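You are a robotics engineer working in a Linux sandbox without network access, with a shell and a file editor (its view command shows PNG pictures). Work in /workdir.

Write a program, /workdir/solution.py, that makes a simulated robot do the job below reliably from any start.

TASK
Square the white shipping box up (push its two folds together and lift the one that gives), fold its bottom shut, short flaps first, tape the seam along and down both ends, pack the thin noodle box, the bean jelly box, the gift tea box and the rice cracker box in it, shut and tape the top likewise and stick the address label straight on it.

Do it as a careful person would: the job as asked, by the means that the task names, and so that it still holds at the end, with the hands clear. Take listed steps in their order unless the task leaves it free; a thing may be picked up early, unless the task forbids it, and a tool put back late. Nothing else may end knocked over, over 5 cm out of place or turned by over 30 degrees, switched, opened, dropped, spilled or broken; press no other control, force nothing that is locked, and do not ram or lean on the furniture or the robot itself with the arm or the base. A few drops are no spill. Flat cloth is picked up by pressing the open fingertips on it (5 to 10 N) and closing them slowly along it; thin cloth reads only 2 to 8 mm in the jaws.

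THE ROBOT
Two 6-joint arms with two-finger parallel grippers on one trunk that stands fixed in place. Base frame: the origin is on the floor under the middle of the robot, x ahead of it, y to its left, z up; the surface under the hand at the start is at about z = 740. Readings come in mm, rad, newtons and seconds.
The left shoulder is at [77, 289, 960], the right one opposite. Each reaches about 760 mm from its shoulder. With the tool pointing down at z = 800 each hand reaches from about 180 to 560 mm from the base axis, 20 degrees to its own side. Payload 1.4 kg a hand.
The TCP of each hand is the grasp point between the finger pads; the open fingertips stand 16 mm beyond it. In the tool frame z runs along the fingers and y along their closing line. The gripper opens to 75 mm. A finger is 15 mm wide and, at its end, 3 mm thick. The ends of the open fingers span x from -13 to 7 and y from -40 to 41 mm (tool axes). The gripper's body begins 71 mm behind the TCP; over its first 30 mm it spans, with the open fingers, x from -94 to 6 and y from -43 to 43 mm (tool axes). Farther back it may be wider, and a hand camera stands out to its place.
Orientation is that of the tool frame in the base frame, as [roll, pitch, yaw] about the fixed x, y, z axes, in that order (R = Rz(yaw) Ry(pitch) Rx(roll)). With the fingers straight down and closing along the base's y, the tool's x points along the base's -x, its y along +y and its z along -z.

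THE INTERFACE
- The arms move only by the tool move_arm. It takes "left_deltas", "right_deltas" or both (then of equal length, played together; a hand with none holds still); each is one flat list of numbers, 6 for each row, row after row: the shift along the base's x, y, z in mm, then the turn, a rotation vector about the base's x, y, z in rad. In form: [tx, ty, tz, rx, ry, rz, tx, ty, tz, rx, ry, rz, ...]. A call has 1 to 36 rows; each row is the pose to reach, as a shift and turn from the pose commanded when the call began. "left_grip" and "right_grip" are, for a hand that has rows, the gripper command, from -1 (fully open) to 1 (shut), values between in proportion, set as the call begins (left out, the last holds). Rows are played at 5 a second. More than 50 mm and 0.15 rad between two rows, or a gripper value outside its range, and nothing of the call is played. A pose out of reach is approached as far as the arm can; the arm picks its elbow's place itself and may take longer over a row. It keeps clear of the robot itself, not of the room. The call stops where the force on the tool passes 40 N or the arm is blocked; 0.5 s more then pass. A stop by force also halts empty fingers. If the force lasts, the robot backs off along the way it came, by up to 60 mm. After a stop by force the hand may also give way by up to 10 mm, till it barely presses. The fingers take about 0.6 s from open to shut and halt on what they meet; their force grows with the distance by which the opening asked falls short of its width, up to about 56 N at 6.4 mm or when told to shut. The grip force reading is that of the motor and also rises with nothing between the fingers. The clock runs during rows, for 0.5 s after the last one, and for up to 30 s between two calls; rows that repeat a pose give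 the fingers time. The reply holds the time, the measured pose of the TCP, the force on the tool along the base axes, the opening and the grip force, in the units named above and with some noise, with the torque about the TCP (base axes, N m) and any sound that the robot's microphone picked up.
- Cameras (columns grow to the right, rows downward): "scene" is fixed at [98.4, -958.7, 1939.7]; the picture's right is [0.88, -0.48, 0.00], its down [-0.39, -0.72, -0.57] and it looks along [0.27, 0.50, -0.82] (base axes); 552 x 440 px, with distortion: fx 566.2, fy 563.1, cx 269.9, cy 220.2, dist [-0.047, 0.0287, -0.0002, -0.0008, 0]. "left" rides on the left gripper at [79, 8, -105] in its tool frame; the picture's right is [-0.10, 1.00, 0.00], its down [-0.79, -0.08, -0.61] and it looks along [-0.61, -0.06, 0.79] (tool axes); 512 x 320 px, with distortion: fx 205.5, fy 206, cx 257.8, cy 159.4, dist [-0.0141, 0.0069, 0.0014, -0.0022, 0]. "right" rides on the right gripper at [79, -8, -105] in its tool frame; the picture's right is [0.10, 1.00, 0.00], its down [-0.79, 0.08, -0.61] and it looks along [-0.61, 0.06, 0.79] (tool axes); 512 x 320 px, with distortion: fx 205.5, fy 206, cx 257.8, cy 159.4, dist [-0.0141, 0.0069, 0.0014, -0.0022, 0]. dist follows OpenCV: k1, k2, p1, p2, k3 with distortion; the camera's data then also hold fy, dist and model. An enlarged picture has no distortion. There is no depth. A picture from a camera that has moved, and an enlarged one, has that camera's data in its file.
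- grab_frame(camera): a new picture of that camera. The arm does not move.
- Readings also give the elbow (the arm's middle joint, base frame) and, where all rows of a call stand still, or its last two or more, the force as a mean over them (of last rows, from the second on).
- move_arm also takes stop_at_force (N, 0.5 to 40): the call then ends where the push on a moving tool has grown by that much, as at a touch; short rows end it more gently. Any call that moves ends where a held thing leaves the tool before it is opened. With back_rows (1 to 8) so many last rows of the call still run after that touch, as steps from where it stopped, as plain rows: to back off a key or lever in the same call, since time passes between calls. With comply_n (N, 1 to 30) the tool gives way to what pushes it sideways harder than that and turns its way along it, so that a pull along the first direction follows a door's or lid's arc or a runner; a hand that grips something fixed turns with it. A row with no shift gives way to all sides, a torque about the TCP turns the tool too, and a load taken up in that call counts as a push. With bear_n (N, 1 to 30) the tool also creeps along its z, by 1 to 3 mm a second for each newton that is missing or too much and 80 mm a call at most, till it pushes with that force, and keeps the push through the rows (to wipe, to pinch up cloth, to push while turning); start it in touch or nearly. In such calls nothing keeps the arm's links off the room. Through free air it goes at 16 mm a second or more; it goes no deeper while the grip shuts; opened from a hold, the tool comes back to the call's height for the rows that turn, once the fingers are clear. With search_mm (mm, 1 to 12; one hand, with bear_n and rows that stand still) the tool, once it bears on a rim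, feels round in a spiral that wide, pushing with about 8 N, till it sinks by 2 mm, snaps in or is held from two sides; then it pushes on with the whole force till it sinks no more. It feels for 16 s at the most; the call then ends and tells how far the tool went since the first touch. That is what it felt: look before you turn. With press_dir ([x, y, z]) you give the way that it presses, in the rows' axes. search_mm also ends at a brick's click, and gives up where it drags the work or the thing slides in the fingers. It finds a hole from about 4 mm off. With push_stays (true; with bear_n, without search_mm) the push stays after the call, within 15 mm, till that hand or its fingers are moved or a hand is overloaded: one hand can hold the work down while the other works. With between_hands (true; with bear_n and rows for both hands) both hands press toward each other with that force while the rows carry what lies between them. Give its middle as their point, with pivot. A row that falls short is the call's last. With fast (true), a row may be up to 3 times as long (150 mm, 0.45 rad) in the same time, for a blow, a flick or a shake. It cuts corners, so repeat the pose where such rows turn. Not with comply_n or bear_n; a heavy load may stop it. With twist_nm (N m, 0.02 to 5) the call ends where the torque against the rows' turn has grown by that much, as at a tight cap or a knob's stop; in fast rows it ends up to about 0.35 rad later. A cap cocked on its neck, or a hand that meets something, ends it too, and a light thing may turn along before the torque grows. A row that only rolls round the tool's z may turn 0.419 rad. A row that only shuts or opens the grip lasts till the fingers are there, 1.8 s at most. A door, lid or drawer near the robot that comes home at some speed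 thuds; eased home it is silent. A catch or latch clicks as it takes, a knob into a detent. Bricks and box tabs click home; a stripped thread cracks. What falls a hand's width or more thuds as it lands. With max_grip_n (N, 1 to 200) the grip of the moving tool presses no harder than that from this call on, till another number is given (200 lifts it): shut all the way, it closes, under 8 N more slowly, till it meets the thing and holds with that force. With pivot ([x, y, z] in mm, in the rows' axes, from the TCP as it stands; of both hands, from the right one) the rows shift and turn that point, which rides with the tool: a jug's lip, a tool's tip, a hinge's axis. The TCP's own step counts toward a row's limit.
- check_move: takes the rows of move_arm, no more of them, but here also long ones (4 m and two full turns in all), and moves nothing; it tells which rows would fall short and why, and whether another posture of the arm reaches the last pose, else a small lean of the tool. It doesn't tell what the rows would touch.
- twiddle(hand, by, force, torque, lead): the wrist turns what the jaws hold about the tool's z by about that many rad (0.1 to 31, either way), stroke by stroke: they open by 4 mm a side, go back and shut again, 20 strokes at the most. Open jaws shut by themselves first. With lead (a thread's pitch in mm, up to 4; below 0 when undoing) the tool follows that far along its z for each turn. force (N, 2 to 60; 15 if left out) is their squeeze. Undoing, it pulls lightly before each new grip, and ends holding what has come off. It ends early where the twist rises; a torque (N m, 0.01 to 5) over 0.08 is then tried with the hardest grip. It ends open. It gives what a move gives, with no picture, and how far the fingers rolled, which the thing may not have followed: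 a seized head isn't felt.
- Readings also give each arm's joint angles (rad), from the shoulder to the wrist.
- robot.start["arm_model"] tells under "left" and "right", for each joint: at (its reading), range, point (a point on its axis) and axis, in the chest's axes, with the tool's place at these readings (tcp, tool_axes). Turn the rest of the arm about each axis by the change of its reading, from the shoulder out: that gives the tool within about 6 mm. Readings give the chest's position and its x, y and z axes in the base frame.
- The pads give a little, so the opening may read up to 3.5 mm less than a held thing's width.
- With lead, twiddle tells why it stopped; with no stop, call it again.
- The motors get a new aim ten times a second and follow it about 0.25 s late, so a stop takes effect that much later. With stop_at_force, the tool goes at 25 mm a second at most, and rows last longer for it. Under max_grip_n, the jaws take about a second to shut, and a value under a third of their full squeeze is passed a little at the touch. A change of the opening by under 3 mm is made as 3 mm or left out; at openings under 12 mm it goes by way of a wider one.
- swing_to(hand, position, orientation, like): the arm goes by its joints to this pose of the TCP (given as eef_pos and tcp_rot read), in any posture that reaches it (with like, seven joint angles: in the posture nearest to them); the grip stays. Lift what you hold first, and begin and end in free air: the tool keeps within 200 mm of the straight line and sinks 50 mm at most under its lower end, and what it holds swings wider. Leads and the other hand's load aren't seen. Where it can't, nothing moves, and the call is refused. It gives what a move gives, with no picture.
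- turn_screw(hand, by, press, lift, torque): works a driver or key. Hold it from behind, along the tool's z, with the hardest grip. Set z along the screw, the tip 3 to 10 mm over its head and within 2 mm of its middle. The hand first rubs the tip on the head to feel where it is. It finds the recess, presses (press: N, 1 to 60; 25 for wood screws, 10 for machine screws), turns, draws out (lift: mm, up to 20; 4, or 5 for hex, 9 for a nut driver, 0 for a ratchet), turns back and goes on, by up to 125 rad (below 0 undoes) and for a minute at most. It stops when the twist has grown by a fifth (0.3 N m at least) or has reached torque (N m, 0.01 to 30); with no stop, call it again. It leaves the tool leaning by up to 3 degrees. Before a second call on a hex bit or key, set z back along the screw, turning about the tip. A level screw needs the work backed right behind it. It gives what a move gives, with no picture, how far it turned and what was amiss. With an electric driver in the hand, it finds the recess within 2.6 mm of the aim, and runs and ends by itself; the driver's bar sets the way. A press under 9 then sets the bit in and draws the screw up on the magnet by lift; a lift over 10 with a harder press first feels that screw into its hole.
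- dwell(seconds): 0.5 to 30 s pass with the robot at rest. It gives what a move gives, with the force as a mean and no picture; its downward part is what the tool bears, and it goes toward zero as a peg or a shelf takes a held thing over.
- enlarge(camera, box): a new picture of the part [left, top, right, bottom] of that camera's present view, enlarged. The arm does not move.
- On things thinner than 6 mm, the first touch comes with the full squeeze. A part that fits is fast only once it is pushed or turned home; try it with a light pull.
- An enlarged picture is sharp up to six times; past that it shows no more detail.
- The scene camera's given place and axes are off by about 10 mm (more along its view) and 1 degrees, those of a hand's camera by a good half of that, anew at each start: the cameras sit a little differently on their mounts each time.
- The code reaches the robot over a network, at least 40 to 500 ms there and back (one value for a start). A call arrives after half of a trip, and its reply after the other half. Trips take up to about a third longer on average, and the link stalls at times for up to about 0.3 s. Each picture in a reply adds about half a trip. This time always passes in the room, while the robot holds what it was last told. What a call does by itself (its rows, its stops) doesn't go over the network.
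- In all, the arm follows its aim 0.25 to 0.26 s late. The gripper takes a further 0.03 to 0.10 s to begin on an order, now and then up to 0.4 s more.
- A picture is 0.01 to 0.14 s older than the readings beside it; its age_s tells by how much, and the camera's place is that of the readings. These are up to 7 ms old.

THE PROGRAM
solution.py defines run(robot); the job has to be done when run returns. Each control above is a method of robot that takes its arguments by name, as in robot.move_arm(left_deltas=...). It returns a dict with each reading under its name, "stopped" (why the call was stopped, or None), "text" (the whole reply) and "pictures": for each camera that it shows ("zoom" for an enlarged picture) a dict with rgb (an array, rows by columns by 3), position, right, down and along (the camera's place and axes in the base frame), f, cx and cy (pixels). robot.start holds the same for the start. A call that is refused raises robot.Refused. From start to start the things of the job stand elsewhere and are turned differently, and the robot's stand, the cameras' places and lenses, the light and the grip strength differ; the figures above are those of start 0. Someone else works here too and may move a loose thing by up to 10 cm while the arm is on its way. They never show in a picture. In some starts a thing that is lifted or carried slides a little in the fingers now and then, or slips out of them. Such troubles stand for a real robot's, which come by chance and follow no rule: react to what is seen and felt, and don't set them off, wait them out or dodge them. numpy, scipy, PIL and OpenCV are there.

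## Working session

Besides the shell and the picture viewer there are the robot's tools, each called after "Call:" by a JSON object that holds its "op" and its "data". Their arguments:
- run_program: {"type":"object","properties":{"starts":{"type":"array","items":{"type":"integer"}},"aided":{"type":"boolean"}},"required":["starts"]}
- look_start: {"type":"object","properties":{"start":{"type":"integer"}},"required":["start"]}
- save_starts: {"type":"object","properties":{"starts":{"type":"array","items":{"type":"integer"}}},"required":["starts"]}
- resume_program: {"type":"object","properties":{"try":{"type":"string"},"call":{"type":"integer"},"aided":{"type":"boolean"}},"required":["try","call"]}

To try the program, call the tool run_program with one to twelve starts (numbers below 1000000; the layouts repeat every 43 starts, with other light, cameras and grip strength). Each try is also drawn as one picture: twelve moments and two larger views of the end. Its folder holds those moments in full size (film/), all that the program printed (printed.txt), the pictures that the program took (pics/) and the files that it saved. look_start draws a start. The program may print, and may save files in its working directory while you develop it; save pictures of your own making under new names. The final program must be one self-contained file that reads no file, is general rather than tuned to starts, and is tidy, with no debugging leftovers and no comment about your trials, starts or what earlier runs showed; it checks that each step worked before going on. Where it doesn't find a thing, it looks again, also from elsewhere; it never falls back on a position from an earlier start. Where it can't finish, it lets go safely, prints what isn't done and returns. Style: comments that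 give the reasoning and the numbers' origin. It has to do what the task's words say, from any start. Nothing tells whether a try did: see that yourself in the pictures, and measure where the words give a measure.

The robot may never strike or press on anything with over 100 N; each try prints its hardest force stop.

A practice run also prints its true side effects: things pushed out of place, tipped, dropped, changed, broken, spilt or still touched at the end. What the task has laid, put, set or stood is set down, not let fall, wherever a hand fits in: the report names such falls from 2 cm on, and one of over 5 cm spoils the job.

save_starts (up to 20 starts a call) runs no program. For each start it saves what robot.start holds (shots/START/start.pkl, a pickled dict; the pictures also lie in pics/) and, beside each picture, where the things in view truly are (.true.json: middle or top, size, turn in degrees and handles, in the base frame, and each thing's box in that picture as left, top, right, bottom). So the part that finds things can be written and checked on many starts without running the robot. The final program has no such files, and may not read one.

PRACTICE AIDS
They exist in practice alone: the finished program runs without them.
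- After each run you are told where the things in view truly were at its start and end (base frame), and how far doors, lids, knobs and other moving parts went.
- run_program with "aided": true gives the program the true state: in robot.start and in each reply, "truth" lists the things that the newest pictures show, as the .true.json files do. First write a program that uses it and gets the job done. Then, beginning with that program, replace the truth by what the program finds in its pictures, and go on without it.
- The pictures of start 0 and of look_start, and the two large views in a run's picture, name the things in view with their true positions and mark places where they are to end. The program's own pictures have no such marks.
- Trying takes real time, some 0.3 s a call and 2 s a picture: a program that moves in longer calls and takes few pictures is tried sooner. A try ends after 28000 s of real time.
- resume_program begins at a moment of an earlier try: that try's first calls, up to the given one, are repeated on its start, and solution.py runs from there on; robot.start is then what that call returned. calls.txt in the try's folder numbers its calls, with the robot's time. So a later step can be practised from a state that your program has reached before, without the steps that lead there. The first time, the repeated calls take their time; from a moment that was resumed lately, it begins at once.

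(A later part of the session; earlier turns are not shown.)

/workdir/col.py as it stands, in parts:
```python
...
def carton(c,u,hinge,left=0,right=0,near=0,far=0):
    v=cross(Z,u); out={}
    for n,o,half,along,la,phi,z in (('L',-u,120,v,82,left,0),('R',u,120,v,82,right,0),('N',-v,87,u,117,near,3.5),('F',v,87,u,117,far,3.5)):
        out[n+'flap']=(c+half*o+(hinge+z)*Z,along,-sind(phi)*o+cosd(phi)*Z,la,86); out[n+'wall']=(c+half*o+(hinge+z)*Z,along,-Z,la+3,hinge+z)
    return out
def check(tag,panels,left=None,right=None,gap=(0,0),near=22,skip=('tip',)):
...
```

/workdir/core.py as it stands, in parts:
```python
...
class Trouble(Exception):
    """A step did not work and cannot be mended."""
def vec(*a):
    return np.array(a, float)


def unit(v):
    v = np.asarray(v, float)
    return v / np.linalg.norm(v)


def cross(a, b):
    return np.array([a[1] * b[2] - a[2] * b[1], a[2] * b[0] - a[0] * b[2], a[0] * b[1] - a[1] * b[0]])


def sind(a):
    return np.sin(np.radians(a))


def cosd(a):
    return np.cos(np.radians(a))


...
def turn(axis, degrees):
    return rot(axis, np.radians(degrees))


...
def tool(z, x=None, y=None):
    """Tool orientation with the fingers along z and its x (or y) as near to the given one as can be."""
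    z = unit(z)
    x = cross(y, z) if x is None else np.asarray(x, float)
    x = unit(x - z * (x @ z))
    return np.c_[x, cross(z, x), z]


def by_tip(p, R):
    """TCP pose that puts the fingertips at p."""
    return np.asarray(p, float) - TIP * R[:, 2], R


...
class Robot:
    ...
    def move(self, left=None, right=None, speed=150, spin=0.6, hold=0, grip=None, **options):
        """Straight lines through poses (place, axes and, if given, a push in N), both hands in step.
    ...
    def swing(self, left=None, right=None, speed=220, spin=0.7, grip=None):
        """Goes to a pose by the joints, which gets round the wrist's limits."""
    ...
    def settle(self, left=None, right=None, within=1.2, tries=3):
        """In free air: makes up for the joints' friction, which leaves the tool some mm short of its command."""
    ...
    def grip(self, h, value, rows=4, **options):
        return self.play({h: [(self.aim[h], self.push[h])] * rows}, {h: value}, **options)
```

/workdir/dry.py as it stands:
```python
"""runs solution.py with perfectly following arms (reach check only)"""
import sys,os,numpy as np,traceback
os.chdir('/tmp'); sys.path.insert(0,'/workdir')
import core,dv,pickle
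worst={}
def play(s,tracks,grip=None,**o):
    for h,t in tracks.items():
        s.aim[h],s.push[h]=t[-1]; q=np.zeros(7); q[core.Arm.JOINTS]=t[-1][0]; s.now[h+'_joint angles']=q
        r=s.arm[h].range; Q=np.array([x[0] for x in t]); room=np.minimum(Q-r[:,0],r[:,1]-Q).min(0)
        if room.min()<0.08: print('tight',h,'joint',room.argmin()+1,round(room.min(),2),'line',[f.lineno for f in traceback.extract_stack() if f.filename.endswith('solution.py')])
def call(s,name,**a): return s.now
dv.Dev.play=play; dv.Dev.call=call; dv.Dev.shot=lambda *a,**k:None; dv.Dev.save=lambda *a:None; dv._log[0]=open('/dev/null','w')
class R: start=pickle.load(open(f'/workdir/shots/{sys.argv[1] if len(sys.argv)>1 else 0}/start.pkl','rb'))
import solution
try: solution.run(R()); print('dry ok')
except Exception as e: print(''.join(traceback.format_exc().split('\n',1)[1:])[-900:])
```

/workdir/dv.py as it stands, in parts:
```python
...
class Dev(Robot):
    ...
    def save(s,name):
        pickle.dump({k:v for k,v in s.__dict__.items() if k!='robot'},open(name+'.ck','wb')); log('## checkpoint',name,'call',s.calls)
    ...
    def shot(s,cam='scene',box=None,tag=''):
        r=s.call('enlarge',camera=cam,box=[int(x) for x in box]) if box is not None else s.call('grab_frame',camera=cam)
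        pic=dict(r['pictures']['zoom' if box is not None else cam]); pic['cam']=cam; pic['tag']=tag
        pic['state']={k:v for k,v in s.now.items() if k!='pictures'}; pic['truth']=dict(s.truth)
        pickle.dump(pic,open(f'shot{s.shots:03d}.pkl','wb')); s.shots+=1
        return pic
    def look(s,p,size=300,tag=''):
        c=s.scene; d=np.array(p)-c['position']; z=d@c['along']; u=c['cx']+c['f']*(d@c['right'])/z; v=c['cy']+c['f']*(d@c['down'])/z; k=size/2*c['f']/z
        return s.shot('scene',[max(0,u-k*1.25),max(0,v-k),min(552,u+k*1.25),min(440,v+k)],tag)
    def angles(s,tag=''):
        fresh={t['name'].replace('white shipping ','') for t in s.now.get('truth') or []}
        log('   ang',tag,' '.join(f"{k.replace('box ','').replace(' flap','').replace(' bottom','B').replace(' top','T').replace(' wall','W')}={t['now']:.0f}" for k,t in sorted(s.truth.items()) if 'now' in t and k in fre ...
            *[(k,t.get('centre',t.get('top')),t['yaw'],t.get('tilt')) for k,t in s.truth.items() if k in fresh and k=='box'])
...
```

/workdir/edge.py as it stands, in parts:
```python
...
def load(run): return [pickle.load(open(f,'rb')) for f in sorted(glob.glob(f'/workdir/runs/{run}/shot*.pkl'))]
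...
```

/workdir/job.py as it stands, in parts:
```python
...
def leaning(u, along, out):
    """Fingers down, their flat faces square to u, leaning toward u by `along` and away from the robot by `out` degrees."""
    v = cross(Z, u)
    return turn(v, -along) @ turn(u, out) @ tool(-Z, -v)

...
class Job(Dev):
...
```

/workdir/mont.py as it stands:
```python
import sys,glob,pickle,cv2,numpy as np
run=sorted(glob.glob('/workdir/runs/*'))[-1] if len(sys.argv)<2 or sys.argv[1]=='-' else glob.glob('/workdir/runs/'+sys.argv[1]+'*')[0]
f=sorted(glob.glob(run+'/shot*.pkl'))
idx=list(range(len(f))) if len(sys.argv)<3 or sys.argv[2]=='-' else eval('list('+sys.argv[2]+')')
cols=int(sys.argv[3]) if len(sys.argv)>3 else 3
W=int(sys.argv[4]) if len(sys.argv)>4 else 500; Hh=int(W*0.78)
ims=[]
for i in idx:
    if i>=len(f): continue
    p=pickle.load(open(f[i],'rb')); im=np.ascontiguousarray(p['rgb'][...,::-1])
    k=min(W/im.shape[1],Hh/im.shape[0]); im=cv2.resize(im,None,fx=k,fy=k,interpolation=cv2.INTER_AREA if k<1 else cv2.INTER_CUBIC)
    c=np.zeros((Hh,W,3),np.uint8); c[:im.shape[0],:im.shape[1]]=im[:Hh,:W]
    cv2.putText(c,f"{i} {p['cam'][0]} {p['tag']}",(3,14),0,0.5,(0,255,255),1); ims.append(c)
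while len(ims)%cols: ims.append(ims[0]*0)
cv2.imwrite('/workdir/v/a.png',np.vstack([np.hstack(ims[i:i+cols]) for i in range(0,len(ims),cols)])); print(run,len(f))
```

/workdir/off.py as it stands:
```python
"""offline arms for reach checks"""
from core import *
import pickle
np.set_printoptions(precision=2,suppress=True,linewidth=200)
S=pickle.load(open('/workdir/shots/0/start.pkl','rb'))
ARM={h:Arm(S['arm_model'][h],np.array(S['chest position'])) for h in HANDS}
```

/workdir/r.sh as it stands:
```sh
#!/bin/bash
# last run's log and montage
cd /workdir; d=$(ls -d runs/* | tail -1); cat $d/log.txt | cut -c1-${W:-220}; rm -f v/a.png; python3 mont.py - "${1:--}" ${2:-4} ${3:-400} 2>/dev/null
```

View /workdir/v/a.png

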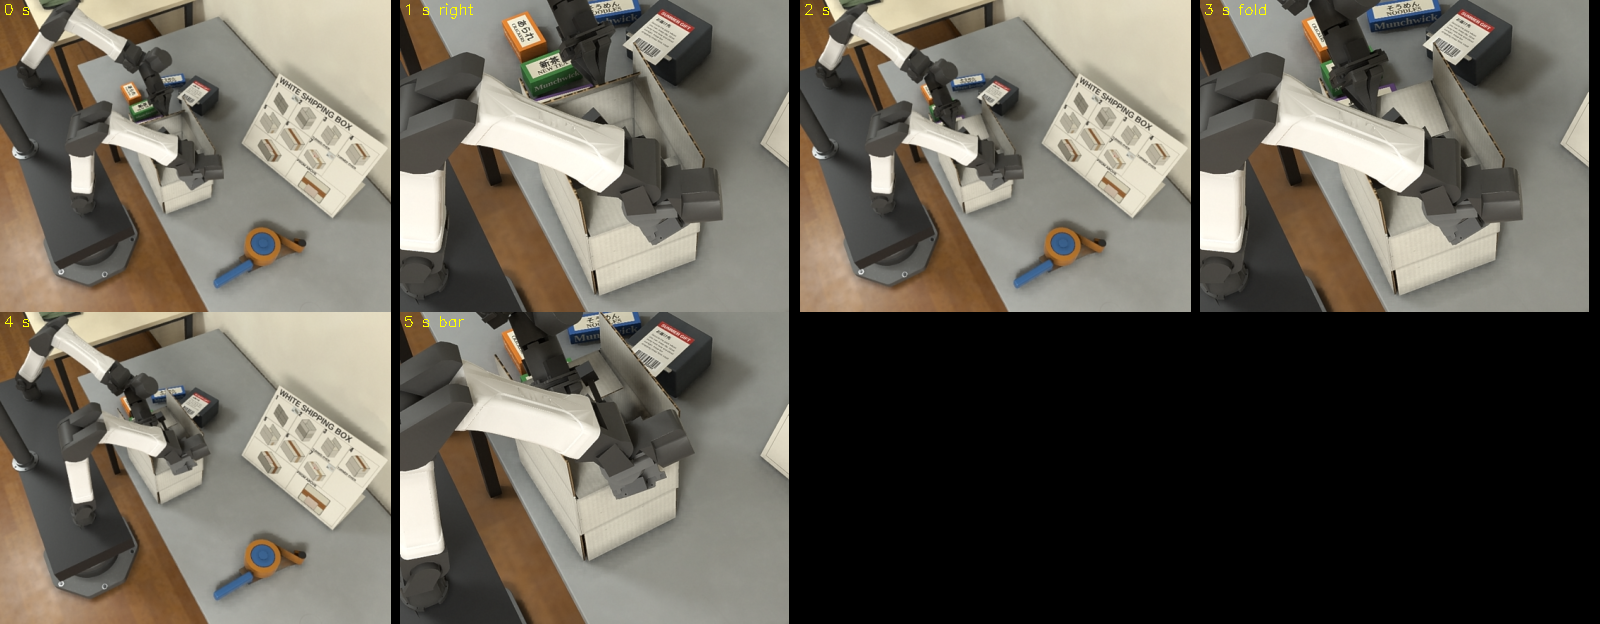

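```bash
cd /workdir
cat > solution.py <<'E'
import sys; sys.path.insert(0,'/workdir')
from job import *
c=vec(373.5,-274.5,740); u=turn(Z,-94)[:,0]; v=cross(Z,u)
def arc(out,R,phi,push,off,side,r,thick):
    d=-sind(phi)*out+cosd(phi)*Z; o=cosd(phi)*out+sind(phi)*Z
    return (*by_tip(c+120*out+184*Z+side+r*d+(off+thick)*o,R),-push*o)
def RB(lean,out,swing): return turn(Z,-swing)@turn(u,out)@tool(-sind(lean)*u-cosd(lean)*Z,Z)
RL=tool(-Z+np.tan(np.radians(57))*u+np.tan(np.radians(8))*v,-Z)
sl=lambda phi,push=0,off=0: arc(-u,RL,phi,push,off,-20*v,np.interp(phi,[45,90],[72,46]),np.interp(phi,[0,70,90],[12,8,5]))
sr=lambda phi,push=0,off=0,r=None: arc(u,leaning(u,0,np.interp(phi,[0,90],[20,10])),phi,push,off,-37.5*u-10*v,r or np.interp(phi,[0,45,90],[70,68,55]),2)
bridge=lambda up,push: (*by_tip(c-10*v+(186+up)*Z,leaning(u,0,10+max(0,up)/8)),-push*Z)
backl=lambda off,up=0: by_tip(c-(125+off)*u+0*v+(150+up)*Z,RL)
backr=lambda off,up=0: by_tip(c+(126+off)*u-20*v+(168+up)*Z,RB(36,22,0))
RG=tool(sind(65)*u-cosd(65)*Z,-Z)
def held(side,phi,back=0,down=0):
    T=turn(side*u,phi); R=T@RG
    return c+side*87*v+187.5*Z+T@(-97*u+66*Z)-back*R[:,2],R,-down*Z
RP=tool(sind(42)*u-cosd(42)*Z,-Z)
press=lambda up,push: (*by_tip(c-70*u+(193+up)*Z,RP),-push*Z)
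def run(robot):
    b=Job(robot,'/workdir/runs/037_start0/short.ck')
    def rep(tag,look=True):
        b.shot(); b.angles(tag); b.rep('')
        if look: b.look(c+184*Z,450,tag)
        if np.linalg.norm(vec(*b.truth['box']['centre'][:2])-(c-87*v)[:2])>30: raise Trouble('moved')
    W=[(15,0),(27,2),(45,3),(65,3.5),(80,3.5),(96,3.5)]
    b.swing(left=sl(0,0,30)[:2],right=backr(40)); b.move(right=backr(-1),speed=50)
    b.move(left=[sl(*w) for w in W],speed=50); b.move(left=[sl(70,0),sl(45,0,10),sl(10,0,35)],speed=80)
    b.move(left=backl(35),right=[backr(35),backr(35,130)]); b.move(left=backl(-1),speed=50)
    b.move(right=sr(5,0,25,110),grip={'right':-1}); b.move(right=sr(5,0,25))
    b.move(right=[sr(*w) for w in W],speed=50); rep('right')
    b.move(left=[backl(30),sl(10,0,35),sl(45,0,8)]); b.move(left=[sl(*w) for w in ((65,3.5),(80,4),(100,4))],speed=50); rep('fold',0)
    b.move(right=[bridge(3,2),bridge(-12,5)],speed=40); rep('bridge',0)
    b.move(left=[sl(70,0,5),sl(40,0,60)],speed=80); rep('left off'); b.save('bridge')
    b.move(left=held(-1,0,70),grip={'left':-0.2}); b.move(left=held(-1,0),speed=60); b.grip('left',1); rep('gripped')
    b.move(left=[held(-1,a,0,3) for a in (10,25,40)],spin=0.4); rep('near')
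    b.move(right=[bridge(0,0),bridge(120,0)],speed=100); b.swing(right=(vec(330,-560,1000),tool(-Z+0.3*unit(vec(1,-1,0)),-X+Y)))
    b.move(left=[held(-1,a,0,3) for a in (55,68,78)],spin=0.4); rep('near 78')
    b.move(left=[held(-1,a,0,1) for a in (60,42)]); b.grip('left',0); b.move(left=held(-1,42,70)); rep('released',0)
    b.move(left=held(1,0,70),grip={'left':-0.2}); b.move(left=held(1,0),speed=60); b.grip('left',1)
    b.move(left=[held(1,a,0,3) for a in (10,25,40,55,68,78)],spin=0.4); rep('far 78')
    b.move(left=[held(1,a,0,1) for a in (60,42)]); b.grip('left',0); b.move(left=held(1,42,70)); rep('released',0); b.save('tent')
    b.move(left=press(95,0),grip={'left':-1}); b.move(left=[press(60,2),press(30,7),press(0,15)],speed=50); rep('shut'); b.save('shut')
E
cat > t4.py <<'E'
from col import *
from solution import *
for h,e in pickle.load(open('cal0.pkl','rb')).items(): ARM[h].error=e
for a in (0,45,96): check('sr',carton(c,u,184,48,a),backl(0),sr(a),gap=(0,75))
for a in (48,100): check('sl',carton(c,u,184,a,96),sl(a),sr(96),gap=(0,75))
check('br',carton(c,u,184,100,100),sl(100),bridge(-12,0),gap=(0,75))
check('ap',carton(c,u,184,100,100),held(-1,0,70),bridge(-12,0),gap=(45,75))
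for n in (0,20,40): check('n',carton(c,u,184,100,100,n),held(-1,n),bridge(-12,0),gap=(4,75))
check('n',carton(c,u,184,90,90,78),held(-1,78),gap=(4,75))
for n in (0,40,78): check('f',carton(c,u,184,90,90,40,n),held(1,n),gap=(4,75))
for n,up in ((40,62),(90,0)): check('p',carton(c,u,184,90,90,n,n),press(up,0),gap=(75,75))
E
python3 t4.py; python3 dry.py
```

```text
sr | l room 0.92 finger-Lflap 9 finger-Lwall 9 | r room 0.46 finger-Rflap 2 | finger/finger 155
sr | l room 0.92 finger-Lflap 9 finger-Lwall 9 | r room 0.45 finger-Rflap 15 | finger/finger 103
sr | l room 0.92 finger-Lflap 9 finger-Lwall 9 | r room 0.56 finger-Lflap 19 finger-Rflap 20 camera-Nflap 21 finger-Fflap 13 | finger/finger 90
sl | l room 1.01 | r room 0.56 finger-Lflap 19 finger-Rflap 20 camera-Nflap 21 finger-Fflap 13 | tip/finger 35
sl | l room 1.01 finger-Lflap 7 finger-Lwall 14 plate-Nflap 18 | r room 0.56 finger-Rflap 20 camera-Nflap 21 finger-Fflap 13 | tip/finger 51
br | l room 1.01 finger-Lflap 7 finger-Lwall 14 plate-Nflap 18 | r room 0.59 finger-Lflap 22 finger-Rflap 22 camera-Nflap 17 finger-Fflap 13 | tip/finger 24
ap | l room 0.83 | r room 0.59 finger-Lflap 22 finger-Rflap 22 camera-Nflap 17 finger-Fflap 13 | tip/finger 93
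n | l room 0.93 finger-Nflap -1 | r room 0.59 finger-Lflap 22 finger-Rflap 22 camera-Nflap 17 finger-Fflap 13 | tip/finger 56
n | l room 0.70 finger-Nflap -1 | r room 0.59 finger-Lflap 22 finger-Rflap 22 plate-Nflap 22 finger-Fflap 13 | tip/finger 34
n | l room 0.49 finger-Nflap -1 | r room 0.59 finger-Lflap 22 finger-Rflap 22 finger-Nflap 2 finger-Fflap 13 | tip/finger 23
n | l room 0.20 finger-Lflap -1 finger-Lwall -1 finger-Nflap -1 finger-Fflap -3 plate-Fwall 1
f | l room 0.65 finger-Fflap -1
f | l room 1.07 finger-Nflap 20 finger-Fflap -1
f | l room 0.47 finger-Lflap -1 finger-Lwall -1 finger-Nflap -3 plate-Nwall 1 finger-Fflap -1
p | l room -0.12 [0.9, 1.0, 0.4, 1.1, 1.1, -0.6] finger-Nflap 15 finger-Fflap 5
p | l room 0.59 finger-Lflap 20 finger-Nflap 17 finger-Fflap 17
  File "/workdir/dry.py", line 15, in <module>
    try: solution.run(R()); print('dry ok')
         ~~~~~~~~~~~~^^^^^
  File "/workdir/solution.py", line 29, in run
    b.move(left=backl(35),right=[backr(35),backr(35,130)]); b.move(left=backl(-1),speed=50)
    ~~~~~~^^^^^^^^^^^^^^^^^^^^^^^^^^^^^^^^^^^^^^^^^^^^^^^^
  File "/workdir/core.py", line 295, in move
    q = self.reach(h, between(w[k], w[k + 1], s), tracks[h][-1][0])
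  File "/workdir/core.py", line 255, in reach
    raise Trouble(f'the {h} hand cannot reach {np.round(pose[0])} ({room:.2f}, {np.round(q, 2).tolist()})')
core.Trouble: the right hand cannot reach [ 337. -443. 1050.] (-0.13, [-0.88, 0.38, 1.35, 1.66, 0.94, 0.56])
```

```bash
cd /workdir && python3 - <<'E'
s=open('solution.py').read()
s=s.replace("right=[backr(35),backr(35,130)]); b.move(left=backl(-1),speed=50)","right=[backr(35),backr(80,40)]); b.move(left=backl(-1),speed=50)")
s=s.replace("b.move(right=sr(5,0,25,110),grip={'right':-1})","b.swing(right=sr(0,0,110,105)[:2],grip={'right':-1}); b.move(right=sr(0,0,30,105))")
s=s.replace("RG=tool(sind(65)*u-cosd(65)*Z,-Z)","RG=tool(sind(82)*u-cosd(82)*Z,-Z)").replace("(-97*u+66*Z)","(-103*u+66*Z)")
s=s.replace("RP=tool(sind(42)*u-cosd(42)*Z,-Z)","RP=tool(sind(55)*u-cosd(55)*Z,-Z)")
open('solution.py','w').write(s)
E
python3 t4.py | tail -11; python3 dry.py
```

```text
br | l room 1.01 finger-Lflap 7 finger-Lwall 14 plate-Nflap 18 | r room 0.59 finger-Lflap 22 finger-Rflap 22 camera-Nflap 17 finger-Fflap 13 | tip/finger 24
ap | l room 0.68 | r room 0.59 finger-Lflap 22 finger-Rflap 22 camera-Nflap 17 finger-Fflap 13 | tip/finger 100
n | l room 0.81 finger-Nflap -1 | r room 0.59 finger-Lflap 22 finger-Rflap 22 camera-Nflap 17 finger-Fflap 13 | tip/finger 59
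n | l room 0.69 finger-Nflap -1 | r room 0.59 finger-Lflap 22 finger-Rflap 22 plate-Nflap 22 finger-Fflap 13 | tip/finger 39
n | l room 0.59 finger-Nflap -1 | r room 0.59 finger-Lflap 22 finger-Rflap 22 finger-Nflap 2 finger-Fflap 13 | tip/finger 27
n | l room 0.48 finger-Lflap 2 finger-Lwall 2 finger-Nflap -1 finger-Fflap 20 finger-Fwall 19
f | l room 0.57 finger-Fflap -1
f | l room 0.76 finger-Fflap -1
f | l room 0.39 finger-Lflap 2 finger-Lwall 2 finger-Nflap 19 finger-Nwall 19 finger-Fflap -1
p | l room 0.89 finger-Nflap 10 finger-Fflap 10
p | l room 0.93 finger-Lflap 16 finger-Nflap 12 finger-Fflap 12
dry ok
```

```bash
cd /workdir && sed -i 's/(55,68,78)/(55,66,75)/g; s/(10,25,40,55,68,78)/(10,25,40,55,66,75)/' solution.py && python3 dry.py
```

```text
dry ok
```

Call:
{"op": "resume_program", "data": {"try": "037_start0", "call": 72, "aided": true}}

```text
start 0: the program ran to its end; ended at 205 s after 51 calls; force stops 0; side effects: gift carton back bottom is still touched; picture: runs/048_start0/film.png
truly, at the start (base frame, mm): white shipping box middle [407.0, -203.0, 742.0], turned -99.0 degrees; thin noodle box middle [559.0, 148.0, 754.0], turned -15.0 degrees; white shipping box inside top [363.0, -196.0, 828.0], turned -99.0 degrees; bean jelly box middle [393.0, -26.0, 755.0], turned -8.0 degrees; gift tea box middle [407.0, 55.0, 760.0], turned -1.0 degrees; rice cracker box middle [396.0, 154.0, 760.0], turned -90.0 degrees; address label middle [597.0, -10.0, 815.0], turned -67.0 degrees; white shipping box left bottom flap middle [324.0, -154.0, 749.0], turned to 0.0 degrees (shut 90.0, open 0.0); white shipping box front bottom flap middle [315.0, -188.0, 742.0], turned to 0.0 degrees (shut 90.0, open 0.0); white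 shipping box left wall middle [413.0, -168.0, 749.0], turned to 2.0 degrees (shut 90.0, open 0.0); white shipping box back bottom flap middle [287.0, -355.0, 752.0], turned to 0.0 degrees (shut 90.0, open 0.0); white shipping box back wall middle [380.0, -371.0, 752.0], turned to 178.0 degrees (shut 90.0, open 0.0); white shipping box left top flap middle [502.0, -183.0, 749.0], turned to 0.0 degrees (shut 90.0, open 0.0); white shipping box front top flap middle [500.0, -218.0, 742.0], turned to 0.0 degrees (shut 90.0, open 0.0); white shipping box right bottom flap middle [285.0, -391.0, 745.0], turned to -0.0 degrees (shut 90.0, open 0.0); white shipping box right wall middle [374.0, -405.0, 745.0], turned to 2.0 degrees (shut 90.0, open 0.0)
truly, at the end (base frame, mm): white shipping box middle [283.0, -273.0, 876.0], turned -92.0 degrees; thin noodle box middle [559.0, 148.0, 754.0], turned -15.0 degrees; bean jelly box middle [393.0, -26.0, 755.0], turned -8.0 degrees; gift tea box middle [407.0, 55.0, 760.0], turned -1.0 degrees; rice cracker box middle [396.0, 154.0, 760.0], turned -90.0 degrees; address label middle [597.0, -10.0, 815.0], turned -67.0 degrees; white shipping box left bottom flap middle [373.0, -199.0, 924.0], turned to 88.4 degrees (shut 90.0, open 0.0); white shipping box left wall middle [375.0, -156.0, 876.0], turned to 89.2 degrees (shut 90.0, open 0.0); white shipping box back bottom flap middle [416.0, -281.0, 942.0], turned to 70.4 degrees (shut 90.0, open 0.0); white shipping box front bottom flap middle [305.0, -274.0, 964.0], turned to 30.7 degrees (shut 90.0, open 0.0); white shipping box back wall middle [457.0, -282.0, 876.0], turned to 90.8 degrees (shut 90.0, open 0.0); white shipping box left top flap middle [375.0, -157.0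, 787.0], turned to 1.2 degrees (shut 90.0, open 0.0); white shipping box right bottom flap middle [367.0, -356.0, 924.0], turned to 88.9 degrees (shut 90.0, open 0.0); white shipping box back top flap middle [456.0, -282.0, 783.0], turned to 0.7 degrees (shut 90.0, open 0.0); white shipping box right wall middle [365.0, -399.0, 876.0], turned to 89.2 degrees (shut 90.0, open 0.0); white shipping box front top flap middle [284.0, -273.0, 783.0], turned to 1.5 degrees (shut 90.0, open 0.0)
truly, parts that move: white shipping box left bottom flap turns from 90 (shut) to 0 (open) degrees: 0 at the start, 0 to 90.3 on the way, 88.4 at the end; white shipping box front bottom flap turns from 90 (shut) to 0 (open) degrees: 0 at the start, -1.7 to 73.5 on the way, 30.7 at the end; white shipping box left wall turns from 90 (shut) to 0 (open) degrees: 2 at the start, 2 to 89.6 on the way, 89.2 at the end; white shipping box back bottom flap turns from 90 (shut) to 0 (open) degrees: 0 at the start, -1.5 to 73.6 on the way, 70.4 at the end; white shipping box back wall turns from 90 (shut) to 0 (open) degrees: 178 at the start, 90.4 to 178 on the way, 90.8 at the end; white shipping box left top flap turns from 90 (shut) to 0 (open) degrees: 0 at the start, 0 to 1.3 on the way, 1.2 at the end; white shipping box front top flap turns from 90 (shut) to 0 (open) degrees: 0 at the start, -0.1 to 1.6 on the way, 1.5 at the end; white shipping box right bottom flap turns from 90 (shut) to 0 (open) degrees: -0 at the start, -0 to 100.1 on the way, 88.9 at the end
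```

```bash
cd /workdir && W=175 ./r.sh 1,4,6,8,10,13,16,17 4 400 | sed 's/[a-z]*T=[-0-9]* //g'
```

```text
   ang right backB=-2 backW=92 frontB=-2 leftB=34 leftW=88 rightB=93 rightW=88 ('box', [289.0, -267.0, 876.0], -94.0, 90)
 t=145.6 l tip=[ 382.1 -149.5  892.9] e=[-0.1  1.3  2.8] er=[-0.5 -0.3 -0. ] F=[-1.3  2.6 -0.1] g=0.0
 t=145.6 r tip=[ 361.8 -299.9  922.1] e=[0.3 1.3 1.9] er=[ 0.3 -0.3  0.1] F=[0.7 1.3 4.4] g=74.9
   ang fold backB=-2 backW=92 frontB=-2 leftB=90 leftW=88 rightB=93 rightW=88 ('box', [289.0, -267.0, 876.0], -94.0, 90)
 t=151.5 l tip=[ 360.4 -201.2  928.6] e=[ 1.6 -1.6  7.5] er=[-1.  -0.5  0. ] F=[-1.9  1.2  3.5] g=0.0
 t=151.5 r tip=[ 362.3 -299.9  922.1] e=[0.8 1.3 1.9] er=[ 0.3 -0.4  0.1] F=[-0.4  1.1  4.5] g=74.9
   ang bridge backB=-2 backW=92 frontB=-2 leftB=90 leftW=88 rightB=100 rightW=88 ('box', [289.0, -267.0, 876.0], -94.0, 90)
 t=154.3 l tip=[ 360.1 -200.8  927.8] e=[ 1.3 -1.2  6.7] er=[-0.9 -0.4  0. ] F=[ 0.  -0.3  4.7] g=0.0
 t=154.3 r tip=[ 361.7 -281.4  910.6] e=[-1.4 -7.1 -3.4] er=[-1.8  0.5 -0.1] F=[ 0.5 -1.4  3.4] g=74.9
   ang left off backB=-2 backW=92 frontB=-2 leftB=90 leftW=88 rightB=100 rightW=88 ('box', [289.0, -267.0, 876.0], -94.0, 90)
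 t=157.4 l tip=[ 361.6 -147.5 1018.5] e=[-0.7 -1.3 -5.4] er=[ 0.4  0.3 -0. ] F=[ 0.8 -1.3  0. ] g=0.0
 t=157.4 r tip=[ 361.7 -281.4  910.6] e=[-1.4 -7.1 -3.4] er=[-1.8  0.5 -0.1] F=[-0.2 -1.7  2.8] g=74.9
## checkpoint bridge call 92
   ang gripped backB=-2 backW=92 frontB=0 leftB=89 leftW=88 rightB=100 rightW=88 ('box', [288.0, -267.0, 876.0], -94.0, 90)
 t=163.2 l tip=[ 292.  -180.1  991.7] e=[-0.7  1.3  0.4] er=[ 0.1 -0.1 -0.2] F=[-1.3  2.4 -0.4] g=2.4
 t=163.2 r tip=[ 361.2 -281.3  910.6] e=[-1.9 -7.  -3.4] er=[-1.8  0.7 -0.1] F=[ 0.3 -1.4  4.4] g=74.9
   ang near backB=-2 backW=92 frontB=38 leftB=88 leftW=88 rightB=100 rightW=88 ('box', [289.0, -267.0, 876.0], -94.0, 90)
 t=166.7 l tip=[ 333.8 -182.9  976.4] e=[0.2 1.5 0.1] er=[-0.1 -1.6 -0.2] F=[-3.5  4.7  4.6] g=2.4
 t=166.7 r tip=[ 362.5 -281.2  910.6] e=[-0.7 -6.9 -3.4] er=[-1.8  0.4 -0.3] F=[ 1.  -1.6  2.9] g=74.5
   ang near 78 backB=-1 backW=92 frontB=74 leftB=89 leftW=88 rightB=88 rightW=88 ('box', [290.0, -271.0, 876.0], -94.0, 90)
 t=174.8 l tip=[ 356.4 -186.2  944.4] e=[ 2.  -0.4  0.4] er=[-0.3 -1.5  0.7] F=[-0.5  0.6  1.2] g=2.4
 t=174.8 r tip=[ 332.9 -564.9  985.8] e=[-0.3 -1.7  1.2] er=[-0.   0.1 -0.1] F=[-0.8  0.4 -0.4] g=74.9
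   ang released backB=-1 backW=92 frontB=35 leftB=88 leftW=88 rightB=83 rightW=88 ('box', [289.0, -269.0, 876.0], -94.0, 90)
 t=180.6 l tip=[ 348.7 -117.5  981.6] e=[ 2.  -1.7 -0.5] er=[-0.   0.   0.3] F=[ 4.4 -4.1 -1.5] g=37.4
 t=180.6 r tip=[ 333.4 -564.3  985.8] e=[ 0.3 -1.2  1.2] er=[-0.   0.1  0. ] F=[-0.6 -0.1  0.3] g=74.9
   ang far 78 backB=74 backW=91 frontB=28 leftB=88 leftW=89 rightB=89 rightW=89 ('box', [289.0, -270.0, 876.0], -94.0, 90)
 t=191.6 l tip=[ 402.4 -189.7  943.9] e=[-2.3 -0.4 -0. ] er=[ 0.2  0.8 -0.5] F=[-3.6  5.1  5.7] g=2.8
 t=191.6 r tip=[ 333.2 -565.2  986.4] e=[ 0.  -2.   1.7] er=[-0.1  0.  -0.1] F=[-1.4  1.6  0.2] g=74.9
   ang released backB=36 backW=90 frontB=28 leftB=85 leftW=90 rightB=86 rightW=90 ('box', [289.0, -273.0, 876.0], -93.0, 90)
 t=197.3 l tip=[ 423.  -123.1  980.3] e=[ 0.9 -2.1 -1.7] er=[0.4 0.5 0.2] F=[ 1.  -2.6 -4. ] g=37.8
 t=197.3 r tip=[ 333.2 -565.2  986.4] e=[ 0.  -2.   1.7] er=[-0.1  0.  -0.1] F=[-0.6  0.3  0.5] g=74.9
## checkpoint tent call 119
   ang shut backB=70 backW=91 frontB=31 leftB=88 leftW=89 rightB=89 rightW=89 ('box', [283.0, -273.0, 876.0], -92.0, 90)
 t=204.3 l tip=[ 396.7 -202.2  931.7] e=[17.4  2.4 -1.1] er=[ 0.4 -4.1  1.3] F=[ 1.1  0.9 13.4] g=74.5
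 t=204.3 r tip=[ 333.2 -565.2  986.4] e=[ 0.  -2.   1.7] er=[-0.1  0.  -0.1] F=[-0.7 -0.1 -0.3] g=74.9
## checkpoint shut call 123
```

View /workdir/v/a.png

```text
The path /workdir/v/a.png does not exist. Please provide a valid path.
```

```bash
cd /workdir
cat runs/013_start0/solution.py; cat runs/014_start0/solution.py; cat mont.py; ls runs/048_start0; ls runs/0*/pics | head -0
```

```text
import sys; sys.path.insert(0,'/workdir')
from dv import *
A=18; GX=-58
def gunpose(c,s,lean):
    gx=-cosd(lean)*Z-sind(lean)*s; gz=cross(-Z,s); gy=cross(gz,gx)
    R=tool(sind(A)*gx-cosd(A)*gz,x=gx)
    return c+(GX-141.5)*gx+32.5*gy,R
def run(robot):
    b=Dev(robot); b.load_cal(0); t=b.truth['box']; Rb=turn(Z,t['yaw']); u,v=Rb[:,0],Rb[:,1]
    O=vec(*t['centre'][:2],740)
    g=dict(centre=[460,-657,769],yaw=2)
    G=turn(Z,g['yaw']); c=vec(*g['centre']); p=c+G@vec(GX,-18,0)
    R=turn(Z,6)@tool(sind(A)*G[:,0]-cosd(A)*Z,x=G[:,0])
    log(b.arm['right'].posture((p,R)), b.arm['right'].readings_for((p,R),vec(-1,.8,1.3,.7,1.57,2)), b.arm['right'].readings_for((p,R),vec(-1,.8,1.3,.7,1.57,-2)))
    b.swing(right=(p+90*Z,R),grip={'right':-0.7})
    b.move(right=(p+40*Z,R)); b.settle(right=(p+40*Z,R)); b.move(right=(p+2*Z,R),speed=50); b.rep('at','right'); b.shot('right')
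    b.grip('right',1,6); b.rep('gripped','right'); b.look(c,400); log(b.truth.get('blue tape gun'))
    b.move(right=(p+120*Z,R),speed=80,hold=3); b.rep('lifted','right'); b.look(c+120*Z,400); log(b.truth.get('blue tape gun'))
    b.swing(right=gunpose(O+300*u+80*v+150*Z,u,0)); b.rep('work','right'); b.shot(); b.look(O+300*u+80*v+200*Z,450); log(b.truth.get('blue tape gun')); b.shot('right')
    b.save('gun')
import sys; sys.path.insert(0,'/workdir')
from dv import *
A=18; GX=-53
GT=np.c_[vec(cosd(A),0,sind(A)),vec(0,-1,0),vec(sind(A),0,-cosd(A))]   # gun axes in tool axes
ROLLER=GT@vec(141.5-GX,-32.5,0)
def gunpose(c,s,lean,F=np.zeros(3)):
    gx=-cosd(lean)*Z-sind(lean)*s; gz=cross(-Z,s); gy=cross(gz,gx)
    R=np.c_[gx,gy,gz]@GT.T
    return c-R@ROLLER,R,F
def run(robot):
    b=Dev(robot,'/workdir/runs/013_start0/gun.ck'); t=b.truth['box']; Rb=turn(Z,t['yaw']); u,v=Rb[:,0],Rb[:,1]
    O=vec(*t['centre'][:2],740); a=b.arm['right']; a.load=(4.7,GT@vec(80,15,0)); a.works_at=ROLLER
    def rep(tag,look=True):
        p,R=b.pose('right'); d=Rb.T@(p+R@ROLLER-O); log(tag,'roller',d,'F',b.force('right'),b.now['right_ft_torque'],'g',b.gap('right'),[l for l in b.now['text'].split('\n') if 'sound' in l.lower() or 'hear' in l.lower()])
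        if look: b.look(p+R@ROLLER+30*u,260,tag)
    RL=tool(sind(30)*u+0.3*v-cosd(30)*Z,-u)
    b.swing(left=by_tip(O-100*u+70*v+100*Z,RL),grip={'left':1})
    b.move(left=(*by_tip(O-100*u+70*v+9*Z,RL),-8*Z),right=gunpose(O+270*u+20*v+60*Z,u,0)); b.rep('pin'); rep('above')
    b.move(right=gunpose(O+270*u+20*v+26*Z,u,0),speed=30); rep('touch')
    b.move(right=gunpose(O+270*u+20*v+25*Z,u,0,-6*Z),speed=30); rep('press')
    b.move(right=gunpose(O+200*u+20*v+25*Z,u,0,-6*Z),speed=40); rep('70')
    b.move(right=gunpose(O+100*u+20*v+25*Z,u,0,-6*Z),speed=40); rep('170'); b.save('laid')
    for lean in (25,45,55,65):
        b.move(right=gunpose(O+100*u+20*v+25*Z,u,lean,-6*Z),speed=80); rep(f'lean{lean}'); b.rep('','right')
    b.move(right=gunpose(O+70*u+20*v+60*Z,u,60),speed=40); rep('off')
    b.move(right=gunpose(O+20*u+20*v+150*Z,u,0),speed=80); rep('away'); b.shot(); b.look(O+180*u,260)
import sys,glob,pickle,cv2,numpy as np
run=sorted(glob.glob('/workdir/runs/*'))[-1] if len(sys.argv)<2 or sys.argv[1]=='-' else glob.glob('/workdir/runs/'+sys.argv[1]+'*')[0]
f=sorted(glob.glob(run+'/shot*.pkl'))
idx=list(range(len(f))) if len(sys.argv)<3 or sys.argv[2]=='-' else eval('list('+sys.argv[2]+')')
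cols=int(sys.argv[3]) if len(sys.argv)>3 else 3
W=int(sys.argv[4]) if len(sys.argv)>4 else 500; Hh=int(W*0.78)
ims=[]
for i in idx:
    if i>=len(f): continue
    p=pickle.load(open(f[i],'rb')); im=np.ascontiguousarray(p['rgb'][...,::-1])
    k=min(W/im.shape[1],Hh/im.shape[0]); im=cv2.resize(im,None,fx=k,fy=k,interpolation=cv2.INTER_AREA if k<1 else cv2.INTER_CUBIC)
    c=np.zeros((Hh,W,3),np.uint8); c[:im.shape[0],:im.shape[1]]=im[:Hh,:W]
    cv2.putText(c,f"{i} {p['cam'][0]} {p['tag']}",(3,14),0,0.5,(0,255,255),1); ims.append(c)
while len(ims)%cols: ims.append(ims[0]*0)
cv2.imwrite('/workdir/v/a.png',np.vstack([np.hstack(ims[i:i+cols]) for i in range(0,len(ims),cols)])); print(run,len(f))
bridge.ck
calls.txt
film
film.png
log.txt
pics
printed.txt
shot000.pkl
shot001.pkl
shot002.pkl
shot003.pkl
shot004.pkl
shot005.pkl
shot006.pkl
shot007.pkl
shot008.pkl
shot009.pkl
shot010.pkl
shot011.pkl
shot012.pkl
shot013.pkl
shot014.pkl
shot015.pkl
shot016.pkl
shot017.pkl
shut.ck
solution.py
tent.ck
```

```bash
cd /workdir && cat > gun.py <<'E'
from job import *
A=18; GX=-53
GT=np.c_[vec(cosd(A),0,sind(A)),vec(0,-1,0),vec(sind(A),0,-cosd(A))]   # gun axes in tool axes
ROLLER=GT@vec(141.5-GX,-32.5,0)
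def gunpose(c,s,lean,F=np.zeros(3)):
    gx=-cosd(lean)*Z-sind(lean)*s; gz=cross(-Z,s); gy=cross(gz,gx)
    R=np.c_[gx,gy,gz]@GT.T
    return c-R@ROLLER,R,F
def fetch(b,at=(460,-657,769),yaw=2):
    G=turn(Z,yaw); c=vec(*at); p=c+G@vec(-58,-18,0)
    R=turn(Z,6)@tool(sind(A)*G[:,0]-cosd(A)*Z,x=G[:,0])
    b.swing(right=(p+130*Z,R),grip={'right':-0.7})
    b.move(right=(p+40*Z,R)); b.settle(right=(p+40*Z,R)); b.move(right=(p+2*Z,R),speed=50)
    b.grip('right',1,6); a=b.arm['right']; a.load=(4.7,GT@vec(80,15,0)); a.works_at=ROLLER
    b.move(right=(p+170*Z,R),speed=80); b.rep('lifted','right')
E
cat > solution.py <<'E'
import sys; sys.path.insert(0,'/workdir')
from gun import *
c=vec(376,-277.5,740); u=turn(Z,-93)[:,0]; v=cross(Z,u)
def RB(lean,out,swing): return turn(Z,-swing)@turn(u,out)@tool(-sind(lean)*u-cosd(lean)*Z,Z)
RP=tool(sind(55)*u-cosd(55)*Z,-Z)
press=lambda up,push,at=0: (*by_tip(c-70*u+at*v+(193+up)*Z,RP),-push*Z)
near=lambda up,push,at=-45: (*by_tip(c+50*u+at*v+(192+up)*Z,RB(25,25,0)),-push*Z)
TOP=189.5
def run(robot):
    b=Job(robot,'/workdir/runs/048_start0/tent.ck')
    def rep(tag,look=True):
        b.shot(); b.angles(tag); b.rep('')
        if look: b.look(c+184*Z,450,tag)
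    b.move(left=press(110,0,15),grip={'left':-1})
    b.swing(right=near(100,0,-70)[:2],grip={'right':1})
    b.move(right=[near(75,0,-62),near(55,2,-52),near(25,5,-42),near(0,11,-38)],speed=50); rep('near',0)
    b.move(left=[press(70,0,18),press(50,3,15),press(25,6,6),press(0,10)],speed=50); 
    b.move(left=press(0,18),right=near(0,0,-38)); b.move(right=near(90,0,-60)); rep('shut'); b.save('shut')
    b.swing(right=(vec(400,-580,980),tool(-Z+0.4*unit(vec(1,-1,0)),-X+Y)))
    fetch(b)
    b.swing(right=gunpose(c+190*u+(TOP-40)*Z,u,30)[:2]); rep('gun'); b.shot('right'); b.shot('left'); b.save('gun')
    g=lambda at,up,lean,F=0*Z: gunpose(c+at*u+(TOP+up)*Z,u,lean,F)
    b.move(right=[g(135,-55,30),g(135,-55,30,-5*u),g(135,0,30,-5*u),g(120,12,10,-5*Z),g(0,12,-10,-6*Z)]) if robot.__class__.__name__=='R' else None
E
python3 dry.py
```

```text
tight right joint 6 0.03 line [20]
tight right joint 6 0.03 line [20]
tight right joint 6 0.03 line [20]
tight right joint 6 0.03 line [20]
tight right joint 6 0.03 line [20]
dry ok
```

Call:
{"op": "resume_program", "data": {"try": "048_start0", "call": 119, "aided": true}}

```text
start 0: the program ran to its end; ended at 238 s after 22 calls; force stops 0; side effects: gift carton back bottom is still touched; gift carton front bottom is still touched; gift gun is still touched; picture: runs/049_start0/film.png
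truly, at the start (base frame, mm): white shipping box middle [407.0, -203.0, 742.0], turned -99.0 degrees; thin noodle box middle [559.0, 148.0, 754.0], turned -15.0 degrees; white shipping box inside top [363.0, -196.0, 828.0], turned -99.0 degrees; bean jelly box middle [393.0, -26.0, 755.0], turned -8.0 degrees; gift tea box middle [407.0, 55.0, 760.0], turned -1.0 degrees; rice cracker box middle [396.0, 154.0, 760.0], turned -90.0 degrees; address label middle [597.0, -10.0, 815.0], turned -67.0 degrees; white shipping box left bottom flap middle [324.0, -154.0, 749.0], turned to 0.0 degrees (shut 90.0, open 0.0); white shipping box front bottom flap middle [315.0, -188.0, 742.0], turned to 0.0 degrees (shut 90.0, open 0.0); white shipping box left wall middle [413.0, -168.0, 749.0], turned to 2.0 degrees (shut 90.0, open 0.0); white shipping box back bottom flap middle [287.0, -355.0, 752.0], turned to 0.0 degrees (shut 90.0, open 0.0); white shipping box back wall middle [380.0, -371.0, 752.0], turned to 178.0 degrees (shut 90.0, open 0.0); white shipping box left top flap middle [502.0, -183.0, 749.0], turned to 0.0 degrees (shut 90.0, open 0.0); white shipping box front top flap middle [500.0, -218.0, 742.0], turned to 0.0 degrees (shut 90.0, open 0.0); white shipping box right bottom flap middle [285.0, -391.0, 745.0], turned to -0.0 degrees (shut 90.0, open 0.0); white shipping box right wall middle [374.0, -405.0, 745.0], turned to 2.0 degrees (shut 90.0, open 0.0)
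truly, at the end (base frame, mm): white shipping box middle [287.0, -273.0, 876.0], turned -94.0 degrees; thin noodle box middle [559.0, 148.0, 754.0], turned -15.0 degrees; white shipping box inside top [373.0, -279.0, 921.0], turned -94.0 degrees; bean jelly box middle [393.0, -26.0, 755.0], turned -8.0 degrees; gift tea box middle [407.0, 55.0, 760.0], turned -1.0 degrees; rice cracker box middle [396.0, 154.0, 760.0], turned -90.0 degrees; address label middle [597.0, -10.0, 815.0], turned -67.0 degrees; white shipping box left bottom flap middle [379.0, -200.0, 923.0], turned to 89.8 degrees (shut 90.0, open 0.0); white shipping box left wall middle [381.0, -157.0, 876.0], turned to 90.2 degrees (shut 90.0, open 0.0); blue tape gun middle [364.0, -580.0, 981.0], turned 88.0 degrees; white shipping box back bottom flap middle [418.0, -281.0, 934.0], turned to 80.4 degrees (shut 90.0, open 0.0); white shipping box front bottom flap middle [330.0, -276.0, 927.0], turned to 90.0 degrees (shut 90.0, open 0.0); white shipping box back wall middle [460.0, -283.0, 876.0], turned to 89.8 degrees (shut 90.0, open 0.0); white shipping box left top flap middle [381.0, -158.0, 787.0], turned to 1.2 degrees (shut 90.0, open 0.0); white shipping box right bottom flap middle [368.0, -357.0, 923.0], turned to 89.8 degrees (shut 90.0, open 0.0); white shipping box back top flap middle [461.0, -283.0, 783.0], turned to -0.7 degrees (shut 90.0, open 0.0)
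truly, parts that move: white shipping box left bottom flap turns from 90 (shut) to 0 (open) degrees: 0 at the start, 0 to 90.3 on the way, 89.8 at the end; white shipping box front bottom flap turns from 90 (shut) to 0 (open) degrees: 0 at the start, -1.7 to 90.3 on the way, 90 at the end; white shipping box left wall turns from 90 (shut) to 0 (open) degrees: 2 at the start, 2 to 90.2 on the way, 90.2 at the end; white shipping box back bottom flap turns from 90 (shut) to 0 (open) degrees: 0 at the start, -1.5 to 80.4 on the way, 80.4 at the end; white shipping box back wall turns from 90 (shut) to 0 (open) degrees: 178 at the start, 89.8 to 178 on the way, 89.8 at the end; white shipping box left top flap turns from 90 (shut) to 0 (open) degrees: 0 at the start, 0 to 1.3 on the way, 1.2 at the end; white shipping box front top flap turns from 90 (shut) to 0 (open) degrees: 0 at the start, -0.1 to 2.1 on the way, 2.1 at the end; white shipping box right bottom flap turns from 90 (shut) to 0 (open) degrees: -0 at the start, -0 to 100.1 on the way, 89.8 at the end
```

```bash
cd /workdir && W=175 ./r.sh 2,4,5,6 2 640 | sed 's/[a-z]*T=[-0-9]* //g'
```

```text
   ang near backB=35 backW=90 frontB=90 leftB=90 leftW=90 rightB=90 rightW=90 ('box', [288.0, -273.0, 876.0], -94.0, 90)
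 t=206.4 l tip=[ 393.7 -206.3 1044.2] e=[1.  0.1 2.9] er=[-0.4 -0.5 -0.3] F=[-0.4  1.2 -0.8] g=74.5
 t=206.4 r tip=[ 334.4 -328.3  928.6] e=[-0.7 -2.8 -3.3] er=[-0.8  0.5  0. ] F=[ 1.2 -2.  11.5] g=0.0
   ang shut backB=79 backW=90 frontB=90 leftB=90 leftW=90 rightB=90 rightW=90 ('box', [287.0, -273.0, 876.0], -94.0, 90)
 t=214.2 l tip=[ 395.1 -206.8  929.7] e=[14.7  0.8 -3.3] er=[-0.  -3.3  1.3] F=[ 1.2  1.2 15.7] g=74.9
 t=214.2 r tip=[ 314.6 -324.3 1020.3] e=[ 1.2 -0.  -1.6] er=[-0.2  0.2 -0.3] F=[ 0.4  2.7 -2.2] g=0.0
## checkpoint shut call 128
lifted t=231.4 r tip=[ 408.9 -678.5  920.5] e=[ 1.6 -2.4 -3.1] er=[-0.3  0.5 -0.2] F=[-3.6  8.  -7.1] g=21.7
   ang gun backB=80 backW=90 frontB=90 leftB=90 leftW=90 rightB=90 ('box', [287.0, -273.0, 876.0], -94.0, 90)
 t=236.7 l tip=[ 394.2 -206.6  929. ] e=[13.9  0.9 -4. ] er=[-0.  -2.9  1.3] F=[ 0.8  0.7 15.1] g=74.9
 t=236.7 r tip=[ 376.  -592.3 1036. ] e=[ 1.3 -1.7 -1.3] er=[ 0.   0.6 -0.1] F=[ 1.3 -3.6 -2.6] g=21.7
## checkpoint gun call 141
```

View /workdir/v/a.png

```text
The path /workdir/v/a.png does not exist. Please provide a valid path.
```

```bash
cd /workdir && sed -i "s/eval('list('+sys.argv\[2\]+')')/list(eval('['+sys.argv[2]+']'))/" mont.py && python3 mont.py - 2,4,5,6 2 640
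```

```text
/workdir/runs/049_start0 7
```

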